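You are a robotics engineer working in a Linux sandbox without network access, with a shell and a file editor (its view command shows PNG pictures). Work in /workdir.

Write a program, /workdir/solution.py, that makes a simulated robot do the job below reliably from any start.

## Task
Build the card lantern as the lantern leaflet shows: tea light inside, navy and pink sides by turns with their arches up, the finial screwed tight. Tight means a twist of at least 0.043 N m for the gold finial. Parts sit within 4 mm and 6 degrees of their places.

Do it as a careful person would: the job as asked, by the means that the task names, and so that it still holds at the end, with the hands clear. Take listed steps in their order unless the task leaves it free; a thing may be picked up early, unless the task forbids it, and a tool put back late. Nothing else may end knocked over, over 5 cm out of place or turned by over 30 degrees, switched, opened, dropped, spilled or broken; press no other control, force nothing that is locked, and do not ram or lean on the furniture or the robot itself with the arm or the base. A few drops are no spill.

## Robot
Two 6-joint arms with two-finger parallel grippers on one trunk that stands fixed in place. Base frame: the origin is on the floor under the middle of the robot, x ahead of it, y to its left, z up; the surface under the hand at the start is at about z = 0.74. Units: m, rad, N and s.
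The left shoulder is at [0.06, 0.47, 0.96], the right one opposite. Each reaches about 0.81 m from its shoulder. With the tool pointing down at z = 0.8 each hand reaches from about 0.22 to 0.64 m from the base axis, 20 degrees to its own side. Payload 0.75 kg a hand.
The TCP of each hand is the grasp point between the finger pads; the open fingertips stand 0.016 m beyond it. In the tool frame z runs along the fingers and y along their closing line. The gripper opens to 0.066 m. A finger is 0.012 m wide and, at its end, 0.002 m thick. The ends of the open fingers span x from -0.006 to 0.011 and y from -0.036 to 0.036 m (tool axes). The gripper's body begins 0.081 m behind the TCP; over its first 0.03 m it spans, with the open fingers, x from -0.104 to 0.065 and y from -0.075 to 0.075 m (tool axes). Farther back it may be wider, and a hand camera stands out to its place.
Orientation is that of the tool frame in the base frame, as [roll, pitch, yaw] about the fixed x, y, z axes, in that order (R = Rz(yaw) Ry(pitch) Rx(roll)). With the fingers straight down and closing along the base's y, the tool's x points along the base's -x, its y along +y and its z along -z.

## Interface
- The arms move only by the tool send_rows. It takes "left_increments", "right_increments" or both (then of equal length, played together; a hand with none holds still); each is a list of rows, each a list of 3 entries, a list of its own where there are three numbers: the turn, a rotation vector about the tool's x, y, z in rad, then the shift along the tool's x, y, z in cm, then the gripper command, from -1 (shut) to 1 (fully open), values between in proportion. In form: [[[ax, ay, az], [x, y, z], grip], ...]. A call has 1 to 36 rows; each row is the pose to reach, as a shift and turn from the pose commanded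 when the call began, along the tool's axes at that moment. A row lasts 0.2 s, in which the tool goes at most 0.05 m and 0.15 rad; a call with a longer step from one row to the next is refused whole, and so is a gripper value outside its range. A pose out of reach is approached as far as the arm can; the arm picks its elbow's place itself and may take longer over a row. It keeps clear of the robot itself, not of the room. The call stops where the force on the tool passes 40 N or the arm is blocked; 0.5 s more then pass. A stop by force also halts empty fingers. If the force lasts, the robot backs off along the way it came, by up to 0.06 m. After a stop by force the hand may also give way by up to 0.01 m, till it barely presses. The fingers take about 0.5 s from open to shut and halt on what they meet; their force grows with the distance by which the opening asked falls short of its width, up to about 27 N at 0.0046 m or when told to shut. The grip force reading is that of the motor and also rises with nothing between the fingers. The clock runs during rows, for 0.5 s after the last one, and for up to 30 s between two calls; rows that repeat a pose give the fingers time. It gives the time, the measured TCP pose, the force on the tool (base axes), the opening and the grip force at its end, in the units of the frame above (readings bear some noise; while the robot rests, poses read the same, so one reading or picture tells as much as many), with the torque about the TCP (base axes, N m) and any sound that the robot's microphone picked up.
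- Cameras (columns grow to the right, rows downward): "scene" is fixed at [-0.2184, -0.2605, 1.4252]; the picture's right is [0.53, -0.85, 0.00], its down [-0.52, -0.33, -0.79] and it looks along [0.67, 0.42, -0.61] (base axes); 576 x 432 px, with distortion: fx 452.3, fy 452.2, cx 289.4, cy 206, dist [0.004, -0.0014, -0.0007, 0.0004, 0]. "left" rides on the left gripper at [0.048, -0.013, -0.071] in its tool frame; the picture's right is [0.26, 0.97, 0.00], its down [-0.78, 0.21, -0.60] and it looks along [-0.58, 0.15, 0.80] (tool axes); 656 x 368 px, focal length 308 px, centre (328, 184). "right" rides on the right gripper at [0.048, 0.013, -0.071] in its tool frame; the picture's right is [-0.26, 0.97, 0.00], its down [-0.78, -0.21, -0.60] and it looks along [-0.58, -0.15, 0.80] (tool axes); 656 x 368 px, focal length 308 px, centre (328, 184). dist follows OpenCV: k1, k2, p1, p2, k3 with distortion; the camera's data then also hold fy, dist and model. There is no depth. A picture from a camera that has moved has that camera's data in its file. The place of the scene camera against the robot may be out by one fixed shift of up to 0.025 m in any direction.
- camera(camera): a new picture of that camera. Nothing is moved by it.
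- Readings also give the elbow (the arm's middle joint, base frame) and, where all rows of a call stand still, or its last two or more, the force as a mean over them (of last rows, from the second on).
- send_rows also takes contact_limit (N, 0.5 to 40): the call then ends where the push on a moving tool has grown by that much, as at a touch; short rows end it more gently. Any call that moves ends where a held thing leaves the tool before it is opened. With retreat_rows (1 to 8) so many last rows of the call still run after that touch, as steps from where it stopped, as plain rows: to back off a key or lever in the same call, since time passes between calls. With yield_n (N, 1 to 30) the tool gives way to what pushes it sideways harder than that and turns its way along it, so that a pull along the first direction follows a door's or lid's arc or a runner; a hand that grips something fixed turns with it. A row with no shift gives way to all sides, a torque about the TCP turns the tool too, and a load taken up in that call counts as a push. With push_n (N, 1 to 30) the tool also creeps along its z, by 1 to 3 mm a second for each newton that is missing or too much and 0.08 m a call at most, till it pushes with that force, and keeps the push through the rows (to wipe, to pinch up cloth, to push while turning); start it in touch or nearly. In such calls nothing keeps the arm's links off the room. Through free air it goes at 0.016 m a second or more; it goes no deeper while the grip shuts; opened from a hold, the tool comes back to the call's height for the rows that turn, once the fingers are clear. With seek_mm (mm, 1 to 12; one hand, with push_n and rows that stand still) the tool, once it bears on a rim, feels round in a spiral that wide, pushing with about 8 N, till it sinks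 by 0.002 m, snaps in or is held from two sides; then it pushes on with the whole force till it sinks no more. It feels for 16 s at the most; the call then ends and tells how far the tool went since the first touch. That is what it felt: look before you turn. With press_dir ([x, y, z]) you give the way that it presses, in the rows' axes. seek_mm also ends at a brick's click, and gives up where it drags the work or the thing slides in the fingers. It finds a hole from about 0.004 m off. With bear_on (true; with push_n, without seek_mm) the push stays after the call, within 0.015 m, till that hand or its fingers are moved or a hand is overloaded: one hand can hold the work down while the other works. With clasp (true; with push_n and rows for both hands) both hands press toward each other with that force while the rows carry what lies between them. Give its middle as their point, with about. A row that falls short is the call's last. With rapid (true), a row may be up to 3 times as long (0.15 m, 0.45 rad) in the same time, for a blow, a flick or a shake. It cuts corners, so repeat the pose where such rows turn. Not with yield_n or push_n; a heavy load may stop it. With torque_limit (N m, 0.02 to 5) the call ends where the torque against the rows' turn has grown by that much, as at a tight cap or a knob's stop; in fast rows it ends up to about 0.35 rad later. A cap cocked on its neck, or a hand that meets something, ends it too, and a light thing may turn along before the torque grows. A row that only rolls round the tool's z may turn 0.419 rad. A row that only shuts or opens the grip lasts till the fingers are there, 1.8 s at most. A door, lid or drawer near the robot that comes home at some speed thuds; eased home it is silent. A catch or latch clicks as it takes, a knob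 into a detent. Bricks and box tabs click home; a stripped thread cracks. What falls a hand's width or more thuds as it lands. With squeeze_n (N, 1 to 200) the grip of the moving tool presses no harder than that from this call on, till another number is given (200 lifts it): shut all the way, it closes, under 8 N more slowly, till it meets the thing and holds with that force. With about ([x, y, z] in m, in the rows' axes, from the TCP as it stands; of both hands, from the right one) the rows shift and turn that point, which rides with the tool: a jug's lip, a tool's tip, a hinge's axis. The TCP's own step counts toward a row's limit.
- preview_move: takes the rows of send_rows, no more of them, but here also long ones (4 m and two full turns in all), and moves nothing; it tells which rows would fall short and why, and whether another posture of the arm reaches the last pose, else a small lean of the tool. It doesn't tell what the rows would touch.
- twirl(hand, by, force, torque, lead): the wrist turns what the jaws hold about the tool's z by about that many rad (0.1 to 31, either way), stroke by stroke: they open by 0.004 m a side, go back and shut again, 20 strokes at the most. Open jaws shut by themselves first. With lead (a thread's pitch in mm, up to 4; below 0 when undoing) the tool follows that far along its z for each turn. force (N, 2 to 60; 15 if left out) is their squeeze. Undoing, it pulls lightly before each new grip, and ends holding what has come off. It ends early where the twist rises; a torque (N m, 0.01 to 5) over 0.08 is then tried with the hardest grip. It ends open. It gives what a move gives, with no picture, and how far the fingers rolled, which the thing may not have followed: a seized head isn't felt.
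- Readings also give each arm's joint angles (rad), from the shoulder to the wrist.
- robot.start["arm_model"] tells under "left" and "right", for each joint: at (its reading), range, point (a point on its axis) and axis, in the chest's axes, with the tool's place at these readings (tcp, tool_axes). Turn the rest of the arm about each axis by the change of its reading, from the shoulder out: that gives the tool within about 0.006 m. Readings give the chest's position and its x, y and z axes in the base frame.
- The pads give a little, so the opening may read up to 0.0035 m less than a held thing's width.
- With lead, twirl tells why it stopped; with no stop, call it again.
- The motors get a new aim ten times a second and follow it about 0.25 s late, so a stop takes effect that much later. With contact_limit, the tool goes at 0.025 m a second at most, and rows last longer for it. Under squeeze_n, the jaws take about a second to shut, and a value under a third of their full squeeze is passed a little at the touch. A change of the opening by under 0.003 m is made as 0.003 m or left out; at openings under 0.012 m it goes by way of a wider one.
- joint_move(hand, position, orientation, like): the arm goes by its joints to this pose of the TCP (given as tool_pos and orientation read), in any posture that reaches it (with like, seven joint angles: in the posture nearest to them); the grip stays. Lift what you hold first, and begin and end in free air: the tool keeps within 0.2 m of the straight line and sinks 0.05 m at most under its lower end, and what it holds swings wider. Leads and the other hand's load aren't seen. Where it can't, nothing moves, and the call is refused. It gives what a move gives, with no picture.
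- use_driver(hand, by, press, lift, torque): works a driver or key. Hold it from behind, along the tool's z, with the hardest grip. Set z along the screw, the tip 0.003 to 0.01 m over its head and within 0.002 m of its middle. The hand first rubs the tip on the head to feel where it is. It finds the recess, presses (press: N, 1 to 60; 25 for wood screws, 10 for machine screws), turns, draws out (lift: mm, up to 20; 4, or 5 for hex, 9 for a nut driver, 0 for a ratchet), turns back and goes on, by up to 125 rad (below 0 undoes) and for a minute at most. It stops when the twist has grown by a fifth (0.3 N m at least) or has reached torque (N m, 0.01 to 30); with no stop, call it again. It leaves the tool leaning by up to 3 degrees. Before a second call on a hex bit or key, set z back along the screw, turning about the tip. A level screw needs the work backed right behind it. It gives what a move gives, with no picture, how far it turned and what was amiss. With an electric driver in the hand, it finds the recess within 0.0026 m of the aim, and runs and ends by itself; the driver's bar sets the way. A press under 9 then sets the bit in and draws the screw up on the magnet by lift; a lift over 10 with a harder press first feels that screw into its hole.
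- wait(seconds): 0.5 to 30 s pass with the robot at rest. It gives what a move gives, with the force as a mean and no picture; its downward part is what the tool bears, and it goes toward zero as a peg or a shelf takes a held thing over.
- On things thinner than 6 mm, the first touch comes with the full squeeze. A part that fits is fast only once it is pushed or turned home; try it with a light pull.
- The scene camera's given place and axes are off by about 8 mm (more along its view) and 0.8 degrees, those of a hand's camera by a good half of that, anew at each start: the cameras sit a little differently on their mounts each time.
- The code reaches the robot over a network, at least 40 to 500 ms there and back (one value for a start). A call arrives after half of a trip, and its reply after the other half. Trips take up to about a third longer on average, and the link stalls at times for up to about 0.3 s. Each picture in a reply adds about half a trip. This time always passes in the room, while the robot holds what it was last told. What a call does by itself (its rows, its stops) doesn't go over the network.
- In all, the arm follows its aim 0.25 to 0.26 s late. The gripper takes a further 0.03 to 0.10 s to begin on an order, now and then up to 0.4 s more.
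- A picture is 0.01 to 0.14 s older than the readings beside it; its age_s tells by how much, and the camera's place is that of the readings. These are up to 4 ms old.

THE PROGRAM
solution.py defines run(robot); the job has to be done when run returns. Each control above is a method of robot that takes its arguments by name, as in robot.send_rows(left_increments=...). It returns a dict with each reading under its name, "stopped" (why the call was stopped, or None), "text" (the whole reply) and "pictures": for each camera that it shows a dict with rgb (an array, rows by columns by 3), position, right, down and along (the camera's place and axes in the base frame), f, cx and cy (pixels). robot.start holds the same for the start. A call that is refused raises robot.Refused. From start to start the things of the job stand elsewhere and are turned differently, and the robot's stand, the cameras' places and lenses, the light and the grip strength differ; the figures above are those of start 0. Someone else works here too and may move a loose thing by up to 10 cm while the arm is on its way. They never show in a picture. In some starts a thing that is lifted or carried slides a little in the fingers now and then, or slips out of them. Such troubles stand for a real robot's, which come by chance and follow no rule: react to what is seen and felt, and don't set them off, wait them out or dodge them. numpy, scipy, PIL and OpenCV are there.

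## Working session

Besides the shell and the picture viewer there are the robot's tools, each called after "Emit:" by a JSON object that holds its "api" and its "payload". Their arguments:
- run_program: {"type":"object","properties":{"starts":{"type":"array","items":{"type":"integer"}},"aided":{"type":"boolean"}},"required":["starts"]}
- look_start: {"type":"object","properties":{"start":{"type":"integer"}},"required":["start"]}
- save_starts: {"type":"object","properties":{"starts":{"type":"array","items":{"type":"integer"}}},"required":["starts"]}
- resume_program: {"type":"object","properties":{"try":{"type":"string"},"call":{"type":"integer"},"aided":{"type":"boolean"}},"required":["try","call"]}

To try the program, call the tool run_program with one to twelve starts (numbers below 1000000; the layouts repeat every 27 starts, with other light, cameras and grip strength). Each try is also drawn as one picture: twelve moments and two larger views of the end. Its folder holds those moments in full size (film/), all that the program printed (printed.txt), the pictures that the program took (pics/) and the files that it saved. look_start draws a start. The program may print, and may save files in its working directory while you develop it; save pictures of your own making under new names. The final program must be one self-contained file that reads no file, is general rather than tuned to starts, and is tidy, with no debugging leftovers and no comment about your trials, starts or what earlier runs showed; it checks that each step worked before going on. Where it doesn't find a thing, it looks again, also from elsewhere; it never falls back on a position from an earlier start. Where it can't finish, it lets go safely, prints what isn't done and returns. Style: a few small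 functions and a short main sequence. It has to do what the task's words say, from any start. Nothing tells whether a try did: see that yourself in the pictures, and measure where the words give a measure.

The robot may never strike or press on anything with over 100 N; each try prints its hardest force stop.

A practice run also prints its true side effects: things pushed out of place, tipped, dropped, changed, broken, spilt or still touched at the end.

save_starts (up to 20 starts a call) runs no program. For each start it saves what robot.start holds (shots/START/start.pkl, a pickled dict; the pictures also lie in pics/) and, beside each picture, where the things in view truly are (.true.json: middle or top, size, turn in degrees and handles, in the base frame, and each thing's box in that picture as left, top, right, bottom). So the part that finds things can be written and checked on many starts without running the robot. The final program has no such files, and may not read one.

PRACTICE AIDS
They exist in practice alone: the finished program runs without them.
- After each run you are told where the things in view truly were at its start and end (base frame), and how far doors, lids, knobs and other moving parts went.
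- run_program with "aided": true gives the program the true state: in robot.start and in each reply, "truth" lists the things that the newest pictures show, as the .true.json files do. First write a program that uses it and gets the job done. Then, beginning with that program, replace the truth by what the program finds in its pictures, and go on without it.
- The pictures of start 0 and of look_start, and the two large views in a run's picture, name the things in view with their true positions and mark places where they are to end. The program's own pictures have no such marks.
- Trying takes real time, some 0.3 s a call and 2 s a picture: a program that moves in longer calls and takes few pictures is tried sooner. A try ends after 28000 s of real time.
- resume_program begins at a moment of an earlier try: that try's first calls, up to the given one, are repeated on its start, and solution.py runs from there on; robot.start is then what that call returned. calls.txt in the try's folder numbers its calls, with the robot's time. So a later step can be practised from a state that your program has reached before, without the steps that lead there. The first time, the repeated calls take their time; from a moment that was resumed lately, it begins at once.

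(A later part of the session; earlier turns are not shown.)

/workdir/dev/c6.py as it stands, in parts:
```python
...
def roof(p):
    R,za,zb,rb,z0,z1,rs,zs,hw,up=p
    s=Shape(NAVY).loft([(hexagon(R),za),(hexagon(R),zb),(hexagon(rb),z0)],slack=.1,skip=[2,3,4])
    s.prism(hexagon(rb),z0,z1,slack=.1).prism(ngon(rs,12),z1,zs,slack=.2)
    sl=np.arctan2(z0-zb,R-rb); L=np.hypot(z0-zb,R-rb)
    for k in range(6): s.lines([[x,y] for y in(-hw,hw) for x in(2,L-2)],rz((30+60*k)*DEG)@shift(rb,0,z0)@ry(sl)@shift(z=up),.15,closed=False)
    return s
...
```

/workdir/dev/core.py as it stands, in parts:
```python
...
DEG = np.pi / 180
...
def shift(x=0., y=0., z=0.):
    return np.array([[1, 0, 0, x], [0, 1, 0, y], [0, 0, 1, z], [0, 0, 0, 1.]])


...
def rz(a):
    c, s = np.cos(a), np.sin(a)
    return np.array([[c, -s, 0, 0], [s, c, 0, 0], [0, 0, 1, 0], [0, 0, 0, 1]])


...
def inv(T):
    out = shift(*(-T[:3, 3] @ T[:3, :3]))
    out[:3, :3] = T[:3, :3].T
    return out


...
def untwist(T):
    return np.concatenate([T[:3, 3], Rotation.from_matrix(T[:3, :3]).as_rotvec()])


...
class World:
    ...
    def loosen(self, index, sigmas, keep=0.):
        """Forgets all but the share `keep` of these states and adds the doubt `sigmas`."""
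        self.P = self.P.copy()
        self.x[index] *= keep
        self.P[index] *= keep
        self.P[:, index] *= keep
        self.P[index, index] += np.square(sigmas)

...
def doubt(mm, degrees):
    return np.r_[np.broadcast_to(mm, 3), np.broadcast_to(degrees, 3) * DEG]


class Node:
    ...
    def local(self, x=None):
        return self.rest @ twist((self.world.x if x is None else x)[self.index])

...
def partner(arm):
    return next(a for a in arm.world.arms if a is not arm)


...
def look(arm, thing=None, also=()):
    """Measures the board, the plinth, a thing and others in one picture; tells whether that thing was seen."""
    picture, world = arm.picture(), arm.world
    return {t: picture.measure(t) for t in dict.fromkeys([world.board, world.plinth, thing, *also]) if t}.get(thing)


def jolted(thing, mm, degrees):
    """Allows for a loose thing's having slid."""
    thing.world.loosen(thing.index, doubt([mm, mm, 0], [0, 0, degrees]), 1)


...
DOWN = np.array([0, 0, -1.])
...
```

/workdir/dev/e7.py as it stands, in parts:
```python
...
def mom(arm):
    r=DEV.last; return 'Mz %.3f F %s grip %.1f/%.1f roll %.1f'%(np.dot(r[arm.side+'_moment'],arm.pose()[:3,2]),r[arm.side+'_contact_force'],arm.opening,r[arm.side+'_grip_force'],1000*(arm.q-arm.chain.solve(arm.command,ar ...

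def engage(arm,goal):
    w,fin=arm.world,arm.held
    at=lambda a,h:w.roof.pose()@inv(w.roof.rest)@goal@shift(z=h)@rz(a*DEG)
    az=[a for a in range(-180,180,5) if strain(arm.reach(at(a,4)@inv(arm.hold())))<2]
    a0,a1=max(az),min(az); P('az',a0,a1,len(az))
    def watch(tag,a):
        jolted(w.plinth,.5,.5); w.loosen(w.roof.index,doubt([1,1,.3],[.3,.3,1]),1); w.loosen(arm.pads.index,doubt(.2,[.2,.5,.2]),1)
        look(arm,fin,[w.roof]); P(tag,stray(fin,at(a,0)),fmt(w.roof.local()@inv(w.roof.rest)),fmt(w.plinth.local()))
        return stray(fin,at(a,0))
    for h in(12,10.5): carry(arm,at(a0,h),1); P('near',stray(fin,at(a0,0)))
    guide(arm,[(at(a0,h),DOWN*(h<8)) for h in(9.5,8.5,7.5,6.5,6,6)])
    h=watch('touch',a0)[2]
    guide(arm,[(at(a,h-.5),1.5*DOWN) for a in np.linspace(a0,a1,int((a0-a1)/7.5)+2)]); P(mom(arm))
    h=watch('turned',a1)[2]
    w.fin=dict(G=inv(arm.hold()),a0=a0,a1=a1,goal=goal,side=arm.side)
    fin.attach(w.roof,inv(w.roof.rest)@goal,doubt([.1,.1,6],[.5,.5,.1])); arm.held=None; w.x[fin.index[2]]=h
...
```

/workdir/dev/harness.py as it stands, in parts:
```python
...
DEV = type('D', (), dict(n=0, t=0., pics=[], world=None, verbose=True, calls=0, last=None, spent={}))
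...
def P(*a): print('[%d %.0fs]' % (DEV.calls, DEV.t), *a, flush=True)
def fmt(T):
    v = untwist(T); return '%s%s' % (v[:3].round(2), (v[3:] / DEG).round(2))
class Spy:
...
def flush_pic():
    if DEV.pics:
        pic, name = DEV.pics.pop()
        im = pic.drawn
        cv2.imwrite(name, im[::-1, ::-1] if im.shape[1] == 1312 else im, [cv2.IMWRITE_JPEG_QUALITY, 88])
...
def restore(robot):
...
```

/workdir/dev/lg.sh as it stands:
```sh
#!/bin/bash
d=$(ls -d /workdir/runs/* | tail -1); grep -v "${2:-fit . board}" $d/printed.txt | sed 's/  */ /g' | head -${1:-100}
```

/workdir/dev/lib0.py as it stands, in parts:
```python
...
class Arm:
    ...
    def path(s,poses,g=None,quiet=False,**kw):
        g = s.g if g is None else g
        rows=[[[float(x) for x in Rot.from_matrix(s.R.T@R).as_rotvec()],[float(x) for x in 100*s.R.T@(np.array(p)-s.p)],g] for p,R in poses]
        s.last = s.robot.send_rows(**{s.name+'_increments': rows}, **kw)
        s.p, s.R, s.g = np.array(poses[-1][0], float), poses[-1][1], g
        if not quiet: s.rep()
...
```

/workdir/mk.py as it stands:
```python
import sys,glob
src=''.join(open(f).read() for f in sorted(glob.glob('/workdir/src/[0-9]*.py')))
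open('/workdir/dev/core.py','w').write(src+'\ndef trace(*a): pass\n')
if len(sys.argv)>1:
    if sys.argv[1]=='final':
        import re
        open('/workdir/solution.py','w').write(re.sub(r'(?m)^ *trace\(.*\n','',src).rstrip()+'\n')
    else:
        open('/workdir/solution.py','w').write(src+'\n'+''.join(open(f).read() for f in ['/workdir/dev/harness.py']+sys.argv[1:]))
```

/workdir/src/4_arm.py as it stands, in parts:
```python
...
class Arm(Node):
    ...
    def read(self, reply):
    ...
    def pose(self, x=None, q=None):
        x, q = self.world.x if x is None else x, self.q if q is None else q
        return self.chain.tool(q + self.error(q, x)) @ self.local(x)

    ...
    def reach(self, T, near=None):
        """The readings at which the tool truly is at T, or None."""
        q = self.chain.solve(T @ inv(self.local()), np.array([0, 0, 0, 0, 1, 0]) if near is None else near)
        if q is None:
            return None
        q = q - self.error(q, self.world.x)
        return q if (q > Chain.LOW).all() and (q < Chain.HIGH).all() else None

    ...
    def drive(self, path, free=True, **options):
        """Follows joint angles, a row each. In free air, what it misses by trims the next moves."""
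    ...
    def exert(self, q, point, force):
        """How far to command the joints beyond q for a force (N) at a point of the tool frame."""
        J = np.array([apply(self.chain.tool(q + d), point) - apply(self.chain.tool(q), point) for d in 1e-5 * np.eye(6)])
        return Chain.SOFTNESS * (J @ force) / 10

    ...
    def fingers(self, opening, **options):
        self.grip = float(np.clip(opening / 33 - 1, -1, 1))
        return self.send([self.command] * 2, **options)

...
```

Emit:
{"api": "resume_program", "payload": {"try": "035_start0", "call": 435}}

```text
start 0: the program ran to its end; ended at 1278 s after 139 calls; force stops 0; side effects: none; picture: runs/036_start0/film.png
truly, at the start (base frame, m): grooved post middle [0.518, 0.171, 0.81], turned -60.0 degrees; grooved post middle [0.518, 0.223, 0.81], turned -60.0 degrees; grooved post middle [0.518, 0.275, 0.81], turned -60.0 degrees; grooved post middle [0.576, 0.171, 0.81], turned -60.0 degrees; grooved post middle [0.576, 0.223, 0.81], turned -60.0 degrees; grooved post middle [0.576, 0.275, 0.81], turned -60.0 degrees; navy star side middle [0.514, -0.12, 0.8], turned -90.0 degrees; pink flower side middle [0.514, -0.196, 0.8], turned -90.0 degrees; navy star side middle [0.514, -0.272, 0.8], turned -90.0 degrees; pink flower side middle [0.58, -0.12, 0.8], turned -90.0 degrees; navy star side middle [0.58, -0.196, 0.8], turned -90.0 degrees; pink flower side middle [0.58, -0.272, 0.8], turned -90.0 degrees; battery tea light middle [0.365, 0.052, 0.768], turned -90.0 degrees; crown ring middle [0.385, 0.215, 0.762], turned -90.0 degrees; lantern roof middle [0.347, -0.183, 0.78], turned 177.0 degrees; gold finial middle [0.394, -0.042, 0.761], turned 132.0 degrees
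truly, at the end (base frame, m): grooved post middle [0.458, -0.009, 0.814], turned -158.0 degrees; grooved post middle [0.497, -0.04, 0.815], turned -99.0 degrees; grooved post middle [0.513, 0.062, 0.814], turned -158.0 degrees; grooved post middle [0.462, 0.041, 0.814], turned 22.0 degrees; grooved post middle [0.553, 0.031, 0.814], turned -98.0 degrees; pink flower side middle [0.487, 0.051, 0.818], turned -158.0 degrees; navy star side middle [0.46, 0.016, 0.818], turned -98.0 degrees; pink flower side middle [0.476, -0.026, 0.818], turned -39.0 degrees; navy star side middle [0.533, 0.045, 0.818], turned -39.0 degrees; crown ring middle [0.504, 0.01, 0.871], turned 142.0 degrees; lantern roof middle [0.504, 0.01, 0.899], turned 80.0 degrees; gold finial middle [0.504, 0.01, 0.932], turned 57.0 degrees; lantern plinth middle [0.505, 0.01, 0.759], turned -98.0 degrees; lantern project board middle [0.456, 0.009, 0.754], turned -90.0 degrees; lantern leaflet middle [0.837, 0.061, 0.873], turned -101.0 degrees
 -0.02 -0.05][ 0.04 -0.01  0.03]
[558 1254s]   fit r board 0.96 m1 [-0.04 -0.46 -0.3 ][-0.1   0.01 -0.01]
[558 1254s]   fit r roof 0.69 m2 [ 0.46 -0.73  0.27][-0.06 -0.14 -0.14]
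[558 1254s]   fit r finial 0.70 m0 [ 0.    0.   -0.05][-0.01  0.    0.  ]
[558 1254s] H 0.05 [-0.74  0.79  0.5 ][ 0.02 -0.   -3.91] [ 2.11 -1.03  0.05][-0.01  0.   -1.73]
[560 1259s] Mz 0.071 F [11.1, 12.2, 0.1] grip 21.3/7.1 roll 0.7
[561 1261s] Mz -0.002 F [-9.7, -14.2, 0.4] grip 21.6/8.7 roll -8.0
[562 1261s]   fit l board 0.78 m0 [-0.02  0.   -0.01][ 0.  0. -0.]
[562 1261s]   fit l plinth 0.90 m5 [ 0.15  0.24 -0.04][ 0.01 -0.01 -0.23]
[562 1261s]   fit l roof 0.27 m1 [0.09 0.06 0.03][ 0.01 -0.    0.07]
[562 1261s] held [-0.73  0.7   0.49][ 0.02 -0.   -3.67]
[565 1266s]   fit l board 0.72 m0 [-0.03  0.   -0.  ][ 0.  0. -0.]
[565 1266s]   fit l plinth 0.91 m0 [ 0.04  0.2  -0.03][-0.    0.   -0.37]
[565 1266s]   fit l roof 0.78 m0 [-0.13 -0.3   0.07][0.1  0.08 0.41]
[565 1266s]   fit l finial 0.75 m0 [ 0.1  -0.01  0.09][ 0.08 -0.03  0.06]
[566 1266s]   fit r board 0.81 m4 [ 0.81 -0.54 -0.21][-0.1  -0.08 -0.15]
[566 1266s]   fit r roof 0.69 m1 [ 0.43 -0.38 -0.35][-0.03 -0.13 -0.1 ]
[566 1266s]   fit r finial 0.70 m1 [ 0.08  0.02 -0.15][-0.   -0.07 -0.  ]
[566 1266s] H 0.06 [-1.03  0.49  0.49][ 0.05 -0.   -3.28] [ 2.13 -0.78  0.05][-0.01  0.   -2.33]
[568 1271s] Mz 0.065 F [9.9, 10.0, -1.1] grip 21.3/6.9 roll -9.6
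[569 1273s] Mz 0.010 F [-9.3, -13.9, 0.3] grip 21.3/7.3 roll -5.0
[570 1273s]   fit l board 0.77 m0 [-0.03  0.   -0.  ][ 0.  0. -0.]
[570 1273s]   fit l plinth 0.35 m6 [ 0.34 -0.15  0.11][-0.02 -0.01 -0.05]
[570 1273s]   fit l plinth 0.82 m1 [ 0.97 -0.04  0.04][-0.01 -0.01 -5.52]
[570 1273s]   fit l roof 0.25 m2 [ 0.17 -0.11  0.12][-0.   -0.02  0.01]
[570 1273s] held [-1.03  0.47  0.47][ 0.06  0.   -3.28]
[573 1278s]   fit l board 0.73 m0 [-0.03  0.   -0.  ][ 0.  0. -0.]
[573 1278s]   fit l plinth 0.89 m0 [-0.04 -0.04 -0.02][-0.    0.   -0.15]
[573 1278s]   fit l roof 0.73 m1 [-0.13  0.65  0.08][-0.05 -0.05  0.83]
[573 1278s]   fit l finial 0.80 m0 [-0.03 -0.06  0.01][ 0.03 -0.04  0.1 ]
[574 1278s]   fit r board 0.95 m1 [ 0.21 -0.49 -0.26][-0.1  -0.01 -0.06]
[574 1278s]   fit r roof 0.70 m1 [ 0.5  -0.09  0.32][-0.03 -0.07  0.05]
[574 1278s]   fit r finial 0.67 m0 [ 0.02  0.03 -0.06][-0.01 -0.06  0.03]
[574 1278s] H 0.05 [-0.5   0.74  0.56][ 0.03  0.02 -2.3 ] [ 3.14 -0.97  0.05][-0.01  0.   -7.99]
[574 1278s] CHECKPOINT soft wall 768 cpu 12 {'send_rows': 708, 'camera': 22}
```

```bash
cd /workdir; dev/lg.sh 170 "  fit " | cut -c1-130; grep -n "sound\|click\|crack" runs/036_start0/printed.txt | head; tail -5 runs/036_start0/calls.txt
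```

```text
[435 1026s] restored /workdir/runs/035_start0/cp_finhover_1024.90.pkl 0.00999999999999818
[435 1026s] az 20 -80 21
[436 1027s] near [-1.36 0.09 12.37 -0.07 0.11 0.05]
[437 1028s] near [ 0.26 -2.7 12.43 -0.33 -0.1 0.2 ]
[439 1030s] touch [-0.09 -2.87 7.8 -0.81 -0.42 -0.21] [ 1.1 -0.2 0.3][-0.07 -0.06 0.17] [ 1.19 -0.25 0.05][-0.01 0. -1.46]
[440 1034s] Mz 0.044 F [-9.6, -15.2, -1.8] grip 21.1/26.8 roll 1.0
[441 1034s] turned [-0.14 -0.12 5.91 -0.13 -0.1 3.14] [-0.16 -0.36 0.48][ 0.02 0.06 -1.98] [ 0.84 -0.42 0.05][-0.01 0. -2.08]
[444 1039s] H 5.80 [ 0.28 -0.9 0.66][-0.11 -0.07 -2.19] [ 0.94 -0.65 0.05][-0.01 0. -2.27]
[446 1044s] Mz 0.087 F [-7.1, -12.1, 1.1] grip 20.8/26.0 roll 0.0
[450 1053s] Mz 0.115 F [-9.1, -14.3, 1.7] grip 20.5/26.5 roll 7.4
[453 1058s] H 5.22 [ 0.18 -1. 0.71][-0.14 -0.1 -2.33] [ 0.8 -0.69 0.05][-0.01 0. -2.43]
[455 1063s] Mz 0.086 F [-9.4, -13.8, 0.9] grip 21.1/27.1 roll 2.3
[459 1072s] Mz 0.083 F [-9.6, -15.1, -0.2] grip 20.8/26.8 roll 7.0
[462 1077s] H 4.61 [ 0.4 -0.65 0.63][-0.1 -0.06 -2.27] [ 1.12 -0.44 0.05][-0.01 0. -2.37]
[464 1082s] Mz 0.062 F [-8.2, -13.3, 0.3] grip 20.8/27.2 roll 1.1
[468 1091s] Mz 0.061 F [-8.2, -13.4, -0.1] grip 21.1/27.1 roll 5.0
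[471 1095s] H 4.11 [ 0.16 -0.56 0.7 ][-0.08 -0.03 -2.42] [ 0.94 -0.39 0.05][-0.01 0. -2.51]
[473 1100s] Mz 0.039 F [-8.9, -13.6, 0.9] grip 20.8/26.5 roll 2.1
[477 1109s] Mz 0.093 F [-9.9, -16.5, -0.3] grip 20.8/26.7 roll -0.9
[480 1114s] H 3.60 [ 0.08 -0.61 0.75][-0.12 0.01 -2.61] [ 0.94 -0.36 0.05][-0.01 0. -2.7 ]
[482 1119s] Mz 0.120 F [-8.6, -13.9, -0.3] grip 21.1/27.3 roll 10.3
[486 1128s] Mz 0.124 F [-10.0, -14.7, 0.3] grip 20.8/26.8 roll 2.4
[489 1133s] H 3.03 [ 0.23 -0.7 0.73][-0.12 -0.03 -2.48] [ 1. -0.47 0.05][-0.01 0. -2.54]
[491 1138s] Mz 0.091 F [-7.5, -13.3, 1.8] grip 20.5/26.9 roll 6.7
[495 1147s] Mz 0.074 F [-9.7, -15.8, 0.0] grip 21.1/26.9 roll 1.2
[498 1152s] H 2.54 [ 0.22 -0.78 0.85][-0.12 -0.08 -2.4 ] [ 0.88 -0.55 0.05][-0.01 0. -2.47]
[500 1157s] Mz 0.074 F [-8.8, -14.5, 0.5] grip 20.8/26.6 roll 0.7
[504 1166s] Mz 0.008 F [-1.7, -3.2, 1.6] grip 20.8/27.2 roll 1.3
[507 1171s] H 1.94 [ 0.33 -0.84 0.82][-0.16 -0.08 -2.54] [ 1.01 -0.56 0.05][-0.01 0. -2.62]
[509 1176s] Mz 0.060 F [-8.4, -13.5, -0.6] grip 21.1/27.0 roll 0.8
[513 1185s] Mz 0.028 F [-10.2, -15.8, 0.0] grip 20.8/27.3 roll 3.3
[516 1189s] H 1.37 [ 0.32 -0.65 0.79][-0.13 -0.04 -2.65] [ 1.08 -0.44 0.05][-0. 0. -2.73]
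[518 1194s] Mz 0.078 F [-8.5, -14.0, 0.0] grip 20.8/26.8 roll 0.1
[522 1199s] H 1.23 [0.4 0.47 0.6 ][ 0.07 -0.01 -3.39] [ 1.75 -0.45 0.05][-0.01 0. -1.85]
[524 1204s] Mz 0.054 F [-9.5, -15.8, -0.3] grip 21.1/27.2 roll 2.0
[528 1208s] H 0.98 [-0.05 0.74 0.54][ 0.06 0.07 -3.83] [ 1.93 -0.63 0.05][-0.01 0. -1.72]
[530 1214s] Mz 0.097 F [-9.4, -15.0, 1.0] grip 20.8/27.4 roll 9.3
[534 1218s] H 0.75 [-0.28 0.53 0.44][ 0.11 0.05 -3.53] [ 1.96 -0.67 0.05][-0.01 0. -1.79]
[534 1218s] CHECKPOINT low wall 609 cpu 7 {'send_rows': 565, 'camera': 11}
[536 1223s] Mz 0.096 F [10.8, 10.5, 0.0] grip 21.3/7.3 roll -8.3
[537 1225s] Mz 0.019 F [-9.7, -14.3, 0.3] grip 21.3/6.3 roll 1.6
[538 1225s] held [-0.53 0.45 0.48][ 0.1 0.07 -3.55]
[542 1230s] H 0.42 [-0.41 0.28 0.45][ 0.04 0.03 -2.98] [ 2.09 -0.74 0.05][-0.01 0. -1.93]
[544 1235s] Mz 0.088 F [11.4, 12.0, -0.2] grip 21.6/7.4 roll -5.7
[545 1237s] Mz -0.002 F [-8.6, -14.5, 0.0] grip 21.6/7.6 roll -3.7
[546 1237s] held [-0.57 0.18 0.52][ 0.03 0.03 -3.06]
[550 1242s] H 0.16 [-0.4 0.65 0.51][ 0.05 0.02 -3.16] [ 2.17 -0.89 0.05][-0.01 0. -2.01]
[552 1247s] Mz 0.025 F [10.9, 11.0, -0.4] grip 21.3/6.7 roll -1.4
[553 1249s] Mz -0.033 F [-9.9, -13.1, 0.4] grip 21.6/8.4 roll -2.6
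[554 1249s] held [-0.17 0.56 0.56][ 0.06 0. -3.1 ]
[558 1254s] H 0.05 [-0.74 0.79 0.5 ][ 0.02 -0. -3.91] [ 2.11 -1.03 0.05][-0.01 0. -1.73]
[560 1259s] Mz 0.071 F [11.1, 12.2, 0.1] grip 21.3/7.1 roll 0.7
[561 1261s] Mz -0.002 F [-9.7, -14.2, 0.4] grip 21.6/8.7 roll -8.0
[562 1261s] held [-0.73 0.7 0.49][ 0.02 -0. -3.67]
[566 1266s] H 0.06 [-1.03 0.49 0.49][ 0.05 -0. -3.28] [ 2.13 -0.78 0.05][-0.01 0. -2.33]
[568 1271s] Mz 0.065 F [9.9, 10.0, -1.1] grip 21.3/6.9 roll -9.6
[569 1273s] Mz 0.010 F [-9.3, -13.9, 0.3] grip 21.3/7.3 roll -5.0
[570 1273s] held [-1.03 0.47 0.47][ 0.06 0. -3.28]
[574 1278s] H 0.05 [-0.5 0.74 0.56][ 0.03 0.02 -2.3 ] [ 3.14 -0.97 0.05][-0.01 0. -7.99]
[574 1278s] CHECKPOINT soft wall 768 cpu 12 {'send_rows': 708, 'camera': 22}
570 1272.9 s camera
571 1274.4 s send_rows
572 1277.8 s send_rows
573 1277.9 s camera
574 1278.3 s camera
```

View /workdir/runs/036_start0/film.png

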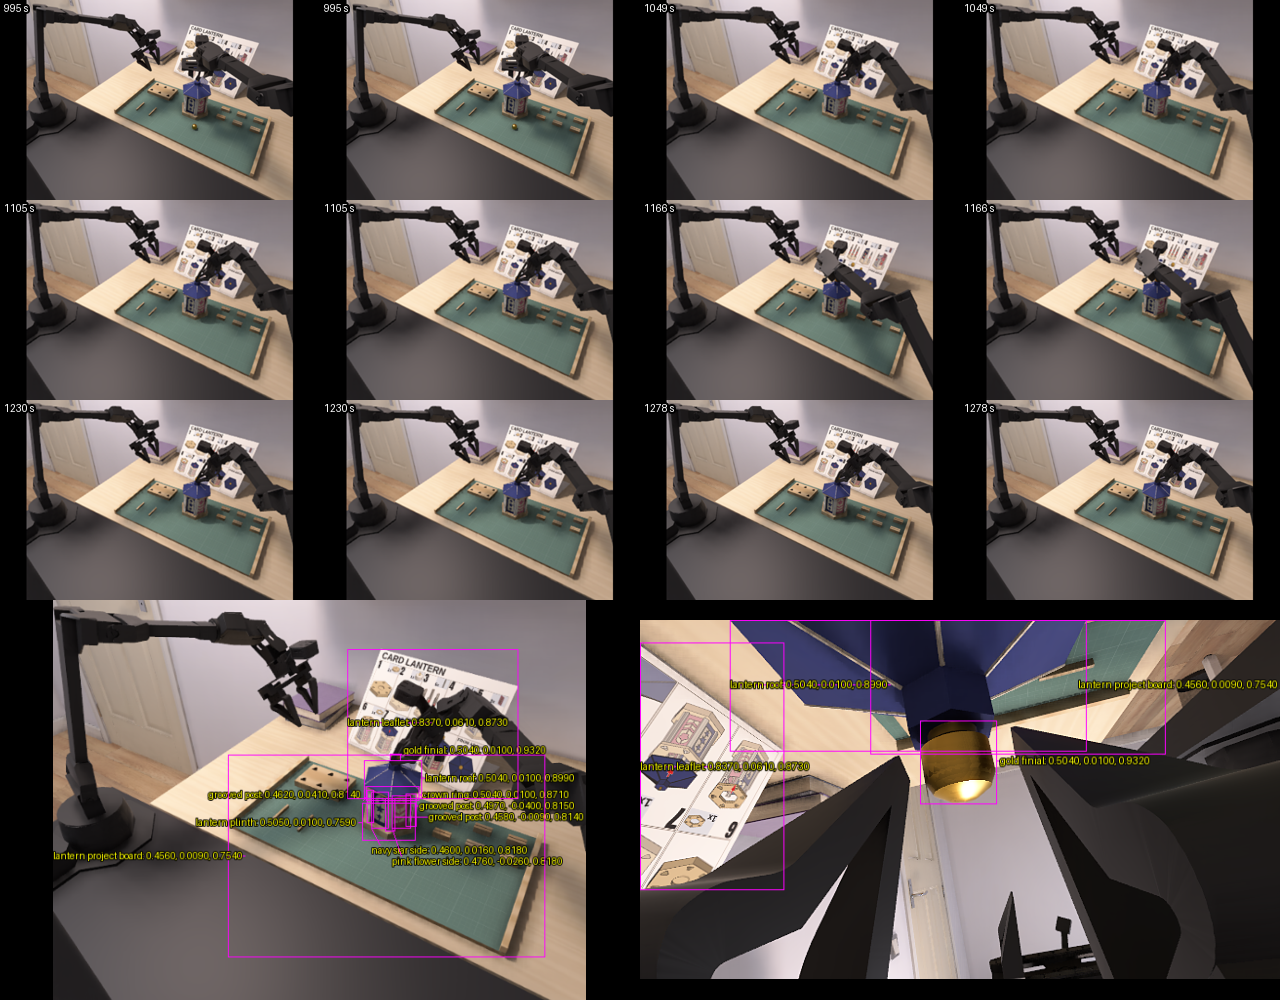

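```bash
cd /workdir
python - <<'E'
s=open('dev/e7.py').read()
s=s[:s.index('def engage')]+'''
def yaws():
    t={x['name']:x.get('yaw') for x in DEV.last.get('truth',[])}
    return 'fin %s roof %s ring %s plinth %s'%tuple(t.get(k) for k in('gold finial','lantern roof','crown ring','lantern plinth'))
def run(robot):
    robot=Spy(robot); w=restore(robot)
    try:
        L,R=w.arms; L.robot=R.robot=robot; arm=R
        fin,eye=w.finial,partner(arm); G,a0,a1,goal=[w.fin[k] for k in('G','a0','a1','goal')]
        def swing(a,b,force,step=7.5,**o):
            h=w.x[fin.index[2]]; q=arm.q; path=[]
            for x in np.linspace(a,b,int(abs(a-b)/step)+2)[1:]:
                q=arm.reach(w.plinth.pose()@goal@shift(z=h)@rz(x*DEG)@G,q); path.append(q+arm.exert(q,[0,0,8],force*DOWN))
            r=arm.drive(path,not force,**o)
            return untwist(inv(w.plinth.pose()@goal)@arm.pose()@inv(G))[5]/DEG,r
        def relaxed():
            jolted(w.plinth,1,6); w.loosen(w.roof.index,doubt([1,1,.3],[.3,.3,2]),1); w.loosen(fin.index,doubt([0,0,.5],0),1)
            look(eye,w.roof,[fin]); P('H %.2f'%w.x[fin.index[2]],fmt(w.plinth.local()),yaws())
        relaxed()
        for lim,span,force,sq in[(.02,100,1,15),(.04,100,1,15),(.05,100,1,15),(.05,60,1,15),(.05,45,1,15),(.08,30,1,15),(.12,30,1,27),(.2,30,4,27),(.4,30,8,27)]:
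            arm.fingers(0,squeeze_n=sq)
            a,r=swing(a0,a0-span,force,7.5 if span>90 else 4,torque_limit=lim); P('LIM',lim,span,force,'turned %.0f'%(a0-a),mom(arm),yaws()); 
            if r['stopped']: P(r['text'][:400])
            arm.fingers(36); swing(a,a0,0); relaxed()
    finally: flush_pic()
'''
open('dev/e8.py','w').write(s)
E
python mk.py dev/e0.py dev/e8.py
```

```text
(no output)
```

Emit:
{"api": "resume_program", "payload": {"try": "036_start0", "call": 534, "aided": true}}

```text
start 0: the program crashed; ended at 1254 s after 17 calls; force stops 0; side effects: ln finial is still touched; picture: runs/037_start0/film.png
truly, at the start (base frame, m): grooved post middle [0.518, 0.171, 0.81], turned -60.0 degrees; grooved post middle [0.518, 0.223, 0.81], turned -60.0 degrees; grooved post middle [0.518, 0.275, 0.81], turned -60.0 degrees; grooved post middle [0.576, 0.171, 0.81], turned -60.0 degrees; grooved post middle [0.576, 0.223, 0.81], turned -60.0 degrees; grooved post middle [0.576, 0.275, 0.81], turned -60.0 degrees; navy star side middle [0.514, -0.12, 0.8], turned -90.0 degrees; pink flower side middle [0.514, -0.196, 0.8], turned -90.0 degrees; navy star side middle [0.514, -0.272, 0.8], turned -90.0 degrees; pink flower side middle [0.58, -0.12, 0.8], turned -90.0 degrees; navy star side middle [0.58, -0.196, 0.8], turned -90.0 degrees; pink flower side middle [0.58, -0.272, 0.8], turned -90.0 degrees; battery tea light middle [0.365, 0.052, 0.768], turned -90.0 degrees; crown ring middle [0.385, 0.215, 0.762], turned -90.0 degrees; lantern roof middle [0.347, -0.183, 0.78], turned 177.0 degrees; gold finial middle [0.394, -0.042, 0.761], turned 132.0 degrees
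truly, at the end (base frame, m): grooved post middle [0.518, -0.04, 0.814], turned 163.0 degrees; grooved post middle [0.455, 0.025, 0.814], turned 163.0 degrees; grooved post middle [0.467, -0.024, 0.814], turned -137.0 degrees; grooved post middle [0.542, 0.047, 0.814], turned 163.0 degrees; grooved post middle [0.489, 0.062, 0.814], turned -17.0 degrees; navy star side middle [0.491, -0.032, 0.818], turned 164.0 degrees; pink flower side middle [0.516, 0.055, 0.818], turned 164.0 degrees; navy star side middle [0.472, 0.044, 0.818], turned -136.0 degrees; pink flower side middle [0.46, 0.001, 0.818], turned -76.0 degrees; crown ring middle [0.504, 0.011, 0.871], turned 104.0 degrees; lantern roof middle [0.504, 0.011, 0.899], turned 41.0 degrees; gold finial middle [0.504, 0.011, 0.932], turned 19.0 degrees; lantern plinth middle [0.504, 0.011, 0.759], turned -136.0 degrees; lantern project board middle [0.456, 0.009, 0.754], turned -90.0 degrees; lantern leaflet middle [0.837, 0.061, 0.873], turned -101.0 degrees
147.0 plinth -92.0
[540 1230s]   fit l board 0.70 m0 [-0.05  0.   -0.  ][ 0.    0.   -0.01]
[540 1230s]   fit l plinth 0.90 m0 [0.08 0.11 0.02][-0.01  0.01 -0.21]
[540 1230s]   fit l roof 0.79 m0 [-0.29 -0.13  0.11][0.14 0.04 0.28]
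[540 1230s]   fit l finial 0.76 m1 [ 0.12 -0.03 -0.31][0.07 0.02 0.08]
[540 1230s] H 0.51 [ 1.88 -1.09  0.05][-0.01  0.   -1.6 ] fin -172.0 roof 85.0 ring 147.0 plinth -92.0
[542 1236s] LIM 0.04 100 1 turned 100 Mz 0.090 F [-9.1, -15.2, -0.2] grip 21.3/12.8 roll 5.2 fin 88.0 roof 84.0 ring 146.0 plinth -92.0
[545 1240s]   fit l board 0.70 m0 [-0.05  0.   -0.  ][ 0.    0.   -0.01]
[545 1240s]   fit l plinth 0.88 m0 [-0.02  0.13  0.01][-0.01  0.01 -0.21]
[545 1240s]   fit l roof 0.77 m0 [-0.12  0.37  0.  ][ 0.01 -0.03  0.3 ]
[545 1240s]   fit l finial 0.80 m1 [ 0.02 -0.05 -0.34][0.05 0.02 0.04]
[545 1240s] H 0.17 [ 1.92 -0.93  0.05][-0.01  0.   -1.81] fin 89.0 roof 85.0 ring 147.0 plinth -92.0
[547 1247s] LIM 0.05 100 1 turned 100 Mz -0.023 F [-9.0, -13.8, -0.3] grip 20.8/15.2 roll -12.6 fin 16.0 roof 39.0 ring 101.0 plinth -136.0
[550 1252s]   fit l board 0.71 m0 [-0.05  0.   -0.  ][ 0.    0.   -0.01]
[550 1252s]   fit l plinth 0.83 m10 [ 0.17  1.77 -0.08][ 0.01  0.   16.14]
[550 1252s]   fit l roof 0.79 m0 [ 0.33  0.3  -0.1 ][ 0.17  0.16 -0.15]
[550 1252s]   fit l finial 0.86 m0 [ 0.12 -0.04  0.08][ 0.1  -0.11  0.04]
[550 1252s] H 0.22 [2.19 0.77 0.05][-0.01  0.   14.34] fin 19.0 roof 41.0 ring 104.0 plinth -136.0
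Traceback (most recent call last):
  File "solution.py", line 1329, in run
    a,r=swing(a0,a0-span,force,7.5 if span>90 else 4,torque_limit=lim); P('LIM',lim,span,force,'turned %.0f'%(a0-a),mom(arm),yaws());
        ~~~~~^^^^^^^^^^^^^^^^^^^^^^^^^^^^^^^^^^^^^^^^^^^^^^^^^^^^^^^^^
  File "solution.py", line 1320, in swing
    q=arm.reach(w.plinth.pose()@goal@shift(z=h)@rz(x*DEG)@G,q); path.append(q+arm.exert(q,[0,0,8],force*DOWN))
                                                                              ~~~~~~~~~^^^^^^^^^^^^^^^^^^^^^^
  File "solution.py", line 744, in exert
    J = np.array([apply(self.chain.tool(q + d), point) - apply(self.chain.tool(q), point) for d in 1e-5 * np.eye(6)])
                                        ~~^~~
TypeError: unsupported operand type(s) for +: 'NoneType' and 'float'
```

```bash
cd /workdir; dev/lg.sh 170 "  fit " | cut -c1-160 | head -9
```

```text
[534 1219s] restored /workdir/runs/036_start0/cp_low_1218.50.pkl 0.013999999999999999
[535 1219s] H 0.85 [ 1.76 -1.21 0.05][-0.01 0. -1.4 ] fin -73.0 roof 85.0 ring 147.0 plinth -92.0
[537 1225s] LIM 0.02 100 1 turned 100 Mz 0.099 F [-8.2, -14.3, 1.0] grip 21.1/16.2 roll -2.4 fin -172.0 roof 85.0 ring 147.0 plinth -92.0
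[540 1230s] H 0.51 [ 1.88 -1.09 0.05][-0.01 0. -1.6 ] fin -172.0 roof 85.0 ring 147.0 plinth -92.0
[542 1236s] LIM 0.04 100 1 turned 100 Mz 0.090 F [-9.1, -15.2, -0.2] grip 21.3/12.8 roll 5.2 fin 88.0 roof 84.0 ring 146.0 plinth -92.0
[545 1240s] H 0.17 [ 1.92 -0.93 0.05][-0.01 0. -1.81] fin 89.0 roof 85.0 ring 147.0 plinth -92.0
[547 1247s] LIM 0.05 100 1 turned 100 Mz -0.023 F [-9.0, -13.8, -0.3] grip 20.8/15.2 roll -12.6 fin 16.0 roof 39.0 ring 101.0 plinth -136.0
[550 1252s] H 0.22 [2.19 0.77 0.05][-0.01 0. 14.34] fin 19.0 roof 41.0 ring 104.0 plinth -136.0
Traceback (most recent call last):
```

```bash
cd /workdir && python - <<'E'
s=open('dev/e8.py').read()
s=s[:s.index("        relaxed()\n")]+'''        def gauge():
            rs=[robot.wait(seconds=.5) for _ in range(3)]
            return np.array([np.dot(r['right_moment'],arm.pose()[:3,2]) for r in rs]).round(3).tolist(),np.array([r['right_moment'][2] for r in rs]).tolist()
        def roofyaw():
            jolted(w.plinth,.5,5); w.loosen(w.roof.index,doubt([1,1,.3],[.3,.3,1]),1); look(arm,w.roof)
            return untwist(inv(w.board.pose()@w.roof.rest)@w.roof.pose())[5]/DEG
        arm.fingers(0); swing(a0,a1,1); arm.fingers(36); swing(a1,a0,0)
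        def segments(force,n,limit=None):
            arm.fingers(0); a=a0; y0=None
            for k in range(n):
                swing(a,a-12,force,4,**({'torque_limit':limit} if limit else {})); a-=12
                y=roofyaw(); y0=y if y0 is None else y0
                P('SEG',force,a,'yaw %.1f'%y,mom(arm),yaws(),gauge())
                if y<y0-12: break
            arm.fingers(36); swing(a,a0,0); P('relaxed',roofyaw(),yaws()); return y<y0-12
        if not segments(4,8): segments(4,8)
        segments(9,3)
    finally: flush_pic()
'''
s=s.replace("arm.reach(w.plinth.pose()@goal","arm.reach(shift(*w.plinth.pose()[:3,3])@goal")
open('dev/e8.py','w').write(s)
E
python mk.py dev/e0.py dev/e8.py
```

```text
(no output)
```

Emit:
{"api": "resume_program", "payload": {"try": "036_start0", "call": 534, "aided": true}}

```text
start 0: the program ran to its end; ended at 1340 s after 111 calls; force stops 0; side effects: none; picture: runs/038_start0/film.png
truly, at the start (base frame, m): grooved post middle [0.518, 0.171, 0.81], turned -60.0 degrees; grooved post middle [0.518, 0.223, 0.81], turned -60.0 degrees; grooved post middle [0.518, 0.275, 0.81], turned -60.0 degrees; grooved post middle [0.576, 0.171, 0.81], turned -60.0 degrees; grooved post middle [0.576, 0.223, 0.81], turned -60.0 degrees; grooved post middle [0.576, 0.275, 0.81], turned -60.0 degrees; navy star side middle [0.514, -0.12, 0.8], turned -90.0 degrees; pink flower side middle [0.514, -0.196, 0.8], turned -90.0 degrees; navy star side middle [0.514, -0.272, 0.8], turned -90.0 degrees; pink flower side middle [0.58, -0.12, 0.8], turned -90.0 degrees; navy star side middle [0.58, -0.196, 0.8], turned -90.0 degrees; pink flower side middle [0.58, -0.272, 0.8], turned -90.0 degrees; battery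 tea light middle [0.365, 0.052, 0.768], turned -90.0 degrees; crown ring middle [0.385, 0.215, 0.762], turned -90.0 degrees; lantern roof middle [0.347, -0.183, 0.78], turned 177.0 degrees; gold finial middle [0.394, -0.042, 0.761], turned 132.0 degrees
truly, at the end (base frame, m): grooved post middle [0.457, -0.008, 0.814], turned -158.0 degrees; grooved post middle [0.497, -0.04, 0.814], turned -98.0 degrees; grooved post middle [0.513, 0.063, 0.814], turned -158.0 degrees; grooved post middle [0.462, 0.042, 0.814], turned 22.0 degrees; grooved post middle [0.553, 0.031, 0.815], turned -98.0 degrees; pink flower side middle [0.487, 0.052, 0.818], turned -158.0 degrees; navy star side middle [0.459, 0.017, 0.818], turned -98.0 degrees; pink flower side middle [0.476, -0.025, 0.818], turned -38.0 degrees; navy star side middle [0.532, 0.046, 0.818], turned -38.0 degrees; crown ring middle [0.504, 0.011, 0.871], turned 142.0 degrees; lantern roof middle [0.504, 0.011, 0.899], turned 79.0 degrees; gold finial middle [0.504, 0.011, 0.932], turned 57.0 degrees; lantern plinth middle [0.504, 0.01, 0.759], turned -98.0 degrees; lantern project board middle [0.456, 0.009, 0.754], turned -90.0 degrees; lantern leaflet middle [0.837, 0.061, 0.873], turned -101.0 degrees
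.089], [0.04, 0.05, 0.0])
[605 1297s]   fit r board 0.99 m0 [-0.09 -0.07 -0.06][-0.02  0.01  0.01]
[605 1297s]   fit r roof 0.68 m0 [-0.37  0.03 -0.11][-0.05 -0.04 -0.63]
[608 1301s] SEG 4 -40 yaw -8.2 Mz -0.187 F [-7.3, -9.1, 6.7] grip 20.8/26.8 roll -23.1 fin 59.0 roof 81.0 ring 144.0 plinth -93.0 ([-0.158, -0.149, -0.147], [0.29, 0.24, 0.21])
[610 1302s]   fit r board 0.96 m0 [0.01 0.19 0.09][ 0.03 -0.    0.01]
[610 1302s]   fit r roof 0.67 m0 [ 0.05 -0.18 -0.03][-0.08  0.03 -0.3 ]
[613 1306s] SEG 4 -52 yaw -8.5 Mz -0.080 F [-5.1, -7.8, 6.5] grip 21.1/27.0 roll -20.2 fin 59.0 roof 81.0 ring 144.0 plinth -93.0 ([-0.147, -0.075, -0.088], [0.26, 0.21, 0.21])
[615 1307s]   fit r roof 0.73 m0 [-0.36 -0.37  0.11][ 0.09  0.03 -0.15]
[618 1311s] SEG 4 -64 yaw -8.6 Mz -0.113 F [1.5, 0.9, 7.5] grip 20.8/27.6 roll -17.1 fin 58.0 roof 81.0 ring 144.0 plinth -93.0 ([-0.039, -0.098, -0.066], [0.03, 0.08, 0.04])
[620 1312s]   fit r roof 0.74 m1 [ 0.04 -0.42 -0.03][ 0.24  0.02 -4.37]
[623 1316s] SEG 4 -76 yaw -13.0 Mz -0.267 F [-7.2, -12.1, 5.0] grip 20.8/27.2 roll -27.9 fin 54.0 roof 76.0 ring 139.0 plinth -97.0 ([-0.219, -0.225, -0.23], [0.41, 0.4, 0.4])
[626 1321s]   fit r board 0.98 m0 [-0.2   0.06 -0.03][0.   0.02 0.04]
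[626 1321s]   fit r roof 0.66 m1 [ 0.88  0.46 -0.09][-0.02 -0.09  3.49]
[626 1321s] relaxed -9.532992135589547 fin 58.0 roof 80.0 ring 143.0 plinth -97.0
[629 1324s]   fit r roof 0.64 m1 [-0.49  0.75  0.15][-0.14 -0.08 -2.89]
[632 1327s] SEG 9 8 yaw -12.4 Mz -0.079 F [9.1, 7.4, 12.5] grip 21.1/27.1 roll -20.0 fin 55.0 roof 77.0 ring 140.0 plinth -98.0 ([-0.133, -0.106, -0.156], [0.22, 0.17, 0.21])
[634 1329s]   fit r board 0.97 m0 [ 0.08 -0.01 -0.01][-0.   -0.01 -0.01]
[634 1329s]   fit r roof 0.64 m0 [ 0.15 -0.32 -0.15][ 0.08  0.11 -0.11]
[637 1332s] SEG 9 -4 yaw -12.5 Mz 0.006 F [8.8, 7.2, 10.3] grip 20.8/26.6 roll -18.5 fin 55.0 roof 77.0 ring 140.0 plinth -98.0 ([0.031, 0.042, 0.007], [0.16, 0.14, 0.16])
[639 1334s]   fit r board 0.98 m0 [-0.13 -0.05 -0.04][-0.01  0.01  0.01]
[639 1334s]   fit r roof 0.67 m0 [-0.51  0.22 -0.03][ 0.1   0.08 -0.93]
[642 1338s] SEG 9 -16 yaw -13.5 Mz -0.110 F [6.6, 5.6, 10.1] grip 20.8/27.3 roll -22.5 fin 53.0 roof 76.0 ring 139.0 plinth -98.0 ([-0.067, -0.084, -0.101], [0.32, 0.32, 0.32])
[645 1340s]   fit r board 0.94 m0 [ 0.13 -0.16 -0.11][-0.04 -0.02 -0.02]
[645 1340s]   fit r roof 0.66 m1 [ 0.77 -0.36  0.02][ 0.02 -0.11  2.93]
[645 1340s] relaxed -10.518673643694335 fin 57.0 roof 79.0 ring 142.0 plinth -98.0
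```

```bash
cd /workdir; dev/lg.sh 170 "  fit " | cut -c1-220
```

```text
[534 1219s] restored /workdir/runs/036_start0/cp_low_1218.50.pkl 0.013999999999999999
[544 1234s] SEG 4 8 yaw -5.0 Mz 0.017 F [13.5, 10.7, 5.4] grip 21.1/26.7 roll -0.0 fin 177.0 roof 85.0 ring 147.0 plinth -92.0 ([0.038, 0.091, 0.042], [0.15, 0.1, 0.13])
[549 1240s] SEG 4 -4 yaw -4.6 Mz 0.014 F [11.9, 9.4, 4.5] grip 21.1/26.2 roll 4.3 fin 165.0 roof 85.0 ring 148.0 plinth -92.0 ([-0.042, 0.047, 0.012], [0.12, 0.04, 0.06])
[554 1244s] SEG 4 -16 yaw -4.5 Mz 0.063 F [11.3, 8.8, 3.4] grip 21.1/27.1 roll -9.6 fin 153.0 roof 85.0 ring 148.0 plinth -92.0 ([0.047, 0.036, 0.043], [0.08, 0.09, 0.07])
[559 1250s] SEG 4 -28 yaw -4.8 Mz 0.065 F [10.0, 9.6, 3.1] grip 21.1/26.9 roll -10.7 fin 142.0 roof 85.0 ring 147.0 plinth -92.0 ([0.048, 0.042, 0.062], [-0.01, 0.01, -0.03])
[564 1254s] SEG 4 -40 yaw -4.5 Mz 0.096 F [-7.7, -9.4, 6.0] grip 21.1/27.1 roll -2.0 fin 129.0 roof 85.0 ring 148.0 plinth -92.0 ([0.087, 0.073, 0.083], [0.02, 0.02, 0.01])
[569 1260s] SEG 4 -52 yaw -4.6 Mz -0.022 F [-7.7, -8.4, 5.5] grip 21.1/26.7 roll 7.9 fin 117.0 roof 85.0 ring 148.0 plinth -92.0 ([-0.016, -0.074, -0.056], [0.1, 0.13, 0.1])
[574 1265s] SEG 4 -64 yaw -4.5 Mz 0.049 F [-8.0, -10.2, 6.0] grip 21.1/27.1 roll -2.9 fin 105.0 roof 85.0 ring 148.0 plinth -92.0 ([0.019, -0.006, -0.006], [0.1, 0.11, 0.12])
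[579 1270s] SEG 4 -76 yaw -4.3 Mz 0.059 F [-8.4, -10.8, 6.1] grip 21.1/27.4 roll -1.5 fin 93.0 roof 85.0 ring 148.0 plinth -92.0 ([0.005, 0.052, 0.013], [0.15, 0.12, 0.13])
[582 1274s] relaxed -4.6808839828143265 fin 94.0 roof 85.0 ring 148.0 plinth -92.0
[588 1281s] SEG 4 8 yaw -4.8 Mz 0.063 F [12.8, 10.5, 5.7] grip 20.8/26.7 roll 3.0 fin 80.0 roof 85.0 ring 147.0 plinth -92.0 ([0.048, 0.047, 0.077], [-0.02, -0.06, -0.09])
[593 1286s] SEG 4 -4 yaw -5.9 Mz 0.030 F [11.1, 8.2, 5.6] grip 20.8/27.0 roll -7.3 fin 69.0 roof 84.0 ring 146.0 plinth -92.0 ([0.043, 0.038, 0.056], [0.11, 0.12, 0.09])
[598 1291s] SEG 4 -16 yaw -7.3 Mz -0.129 F [10.7, 9.0, 4.4] grip 21.1/26.6 roll -23.6 fin 60.0 roof 82.0 ring 145.0 plinth -92.0 ([-0.074, -0.038, -0.05], [0.15, 0.11, 0.1])
[603 1296s] SEG 4 -28 yaw -7.6 Mz 0.016 F [9.9, 8.5, 4.3] grip 20.8/26.5 roll -13.6 fin 59.0 roof 82.0 ring 145.0 plinth -92.0 ([0.043, 0.048, 0.089], [0.04, 0.05, 0.0])
[608 1301s] SEG 4 -40 yaw -8.2 Mz -0.187 F [-7.3, -9.1, 6.7] grip 20.8/26.8 roll -23.1 fin 59.0 roof 81.0 ring 144.0 plinth -93.0 ([-0.158, -0.149, -0.147], [0.29, 0.24, 0.21])
[613 1306s] SEG 4 -52 yaw -8.5 Mz -0.080 F [-5.1, -7.8, 6.5] grip 21.1/27.0 roll -20.2 fin 59.0 roof 81.0 ring 144.0 plinth -93.0 ([-0.147, -0.075, -0.088], [0.26, 0.21, 0.21])
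[618 1311s] SEG 4 -64 yaw -8.6 Mz -0.113 F [1.5, 0.9, 7.5] grip 20.8/27.6 roll -17.1 fin 58.0 roof 81.0 ring 144.0 plinth -93.0 ([-0.039, -0.098, -0.066], [0.03, 0.08, 0.04])
[623 1316s] SEG 4 -76 yaw -13.0 Mz -0.267 F [-7.2, -12.1, 5.0] grip 20.8/27.2 roll -27.9 fin 54.0 roof 76.0 ring 139.0 plinth -97.0 ([-0.219, -0.225, -0.23], [0.41, 0.4, 0.4])
[626 1321s] relaxed -9.532992135589547 fin 58.0 roof 80.0 ring 143.0 plinth -97.0
[632 1327s] SEG 9 8 yaw -12.4 Mz -0.079 F [9.1, 7.4, 12.5] grip 21.1/27.1 roll -20.0 fin 55.0 roof 77.0 ring 140.0 plinth -98.0 ([-0.133, -0.106, -0.156], [0.22, 0.17, 0.21])
[637 1332s] SEG 9 -4 yaw -12.5 Mz 0.006 F [8.8, 7.2, 10.3] grip 20.8/26.6 roll -18.5 fin 55.0 roof 77.0 ring 140.0 plinth -98.0 ([0.031, 0.042, 0.007], [0.16, 0.14, 0.16])
[642 1338s] SEG 9 -16 yaw -13.5 Mz -0.110 F [6.6, 5.6, 10.1] grip 20.8/27.3 roll -22.5 fin 53.0 roof 76.0 ring 139.0 plinth -98.0 ([-0.067, -0.084, -0.101], [0.32, 0.32, 0.32])
[645 1340s] relaxed -10.518673643694335 fin 57.0 roof 79.0 ring 142.0 plinth -98.0
```

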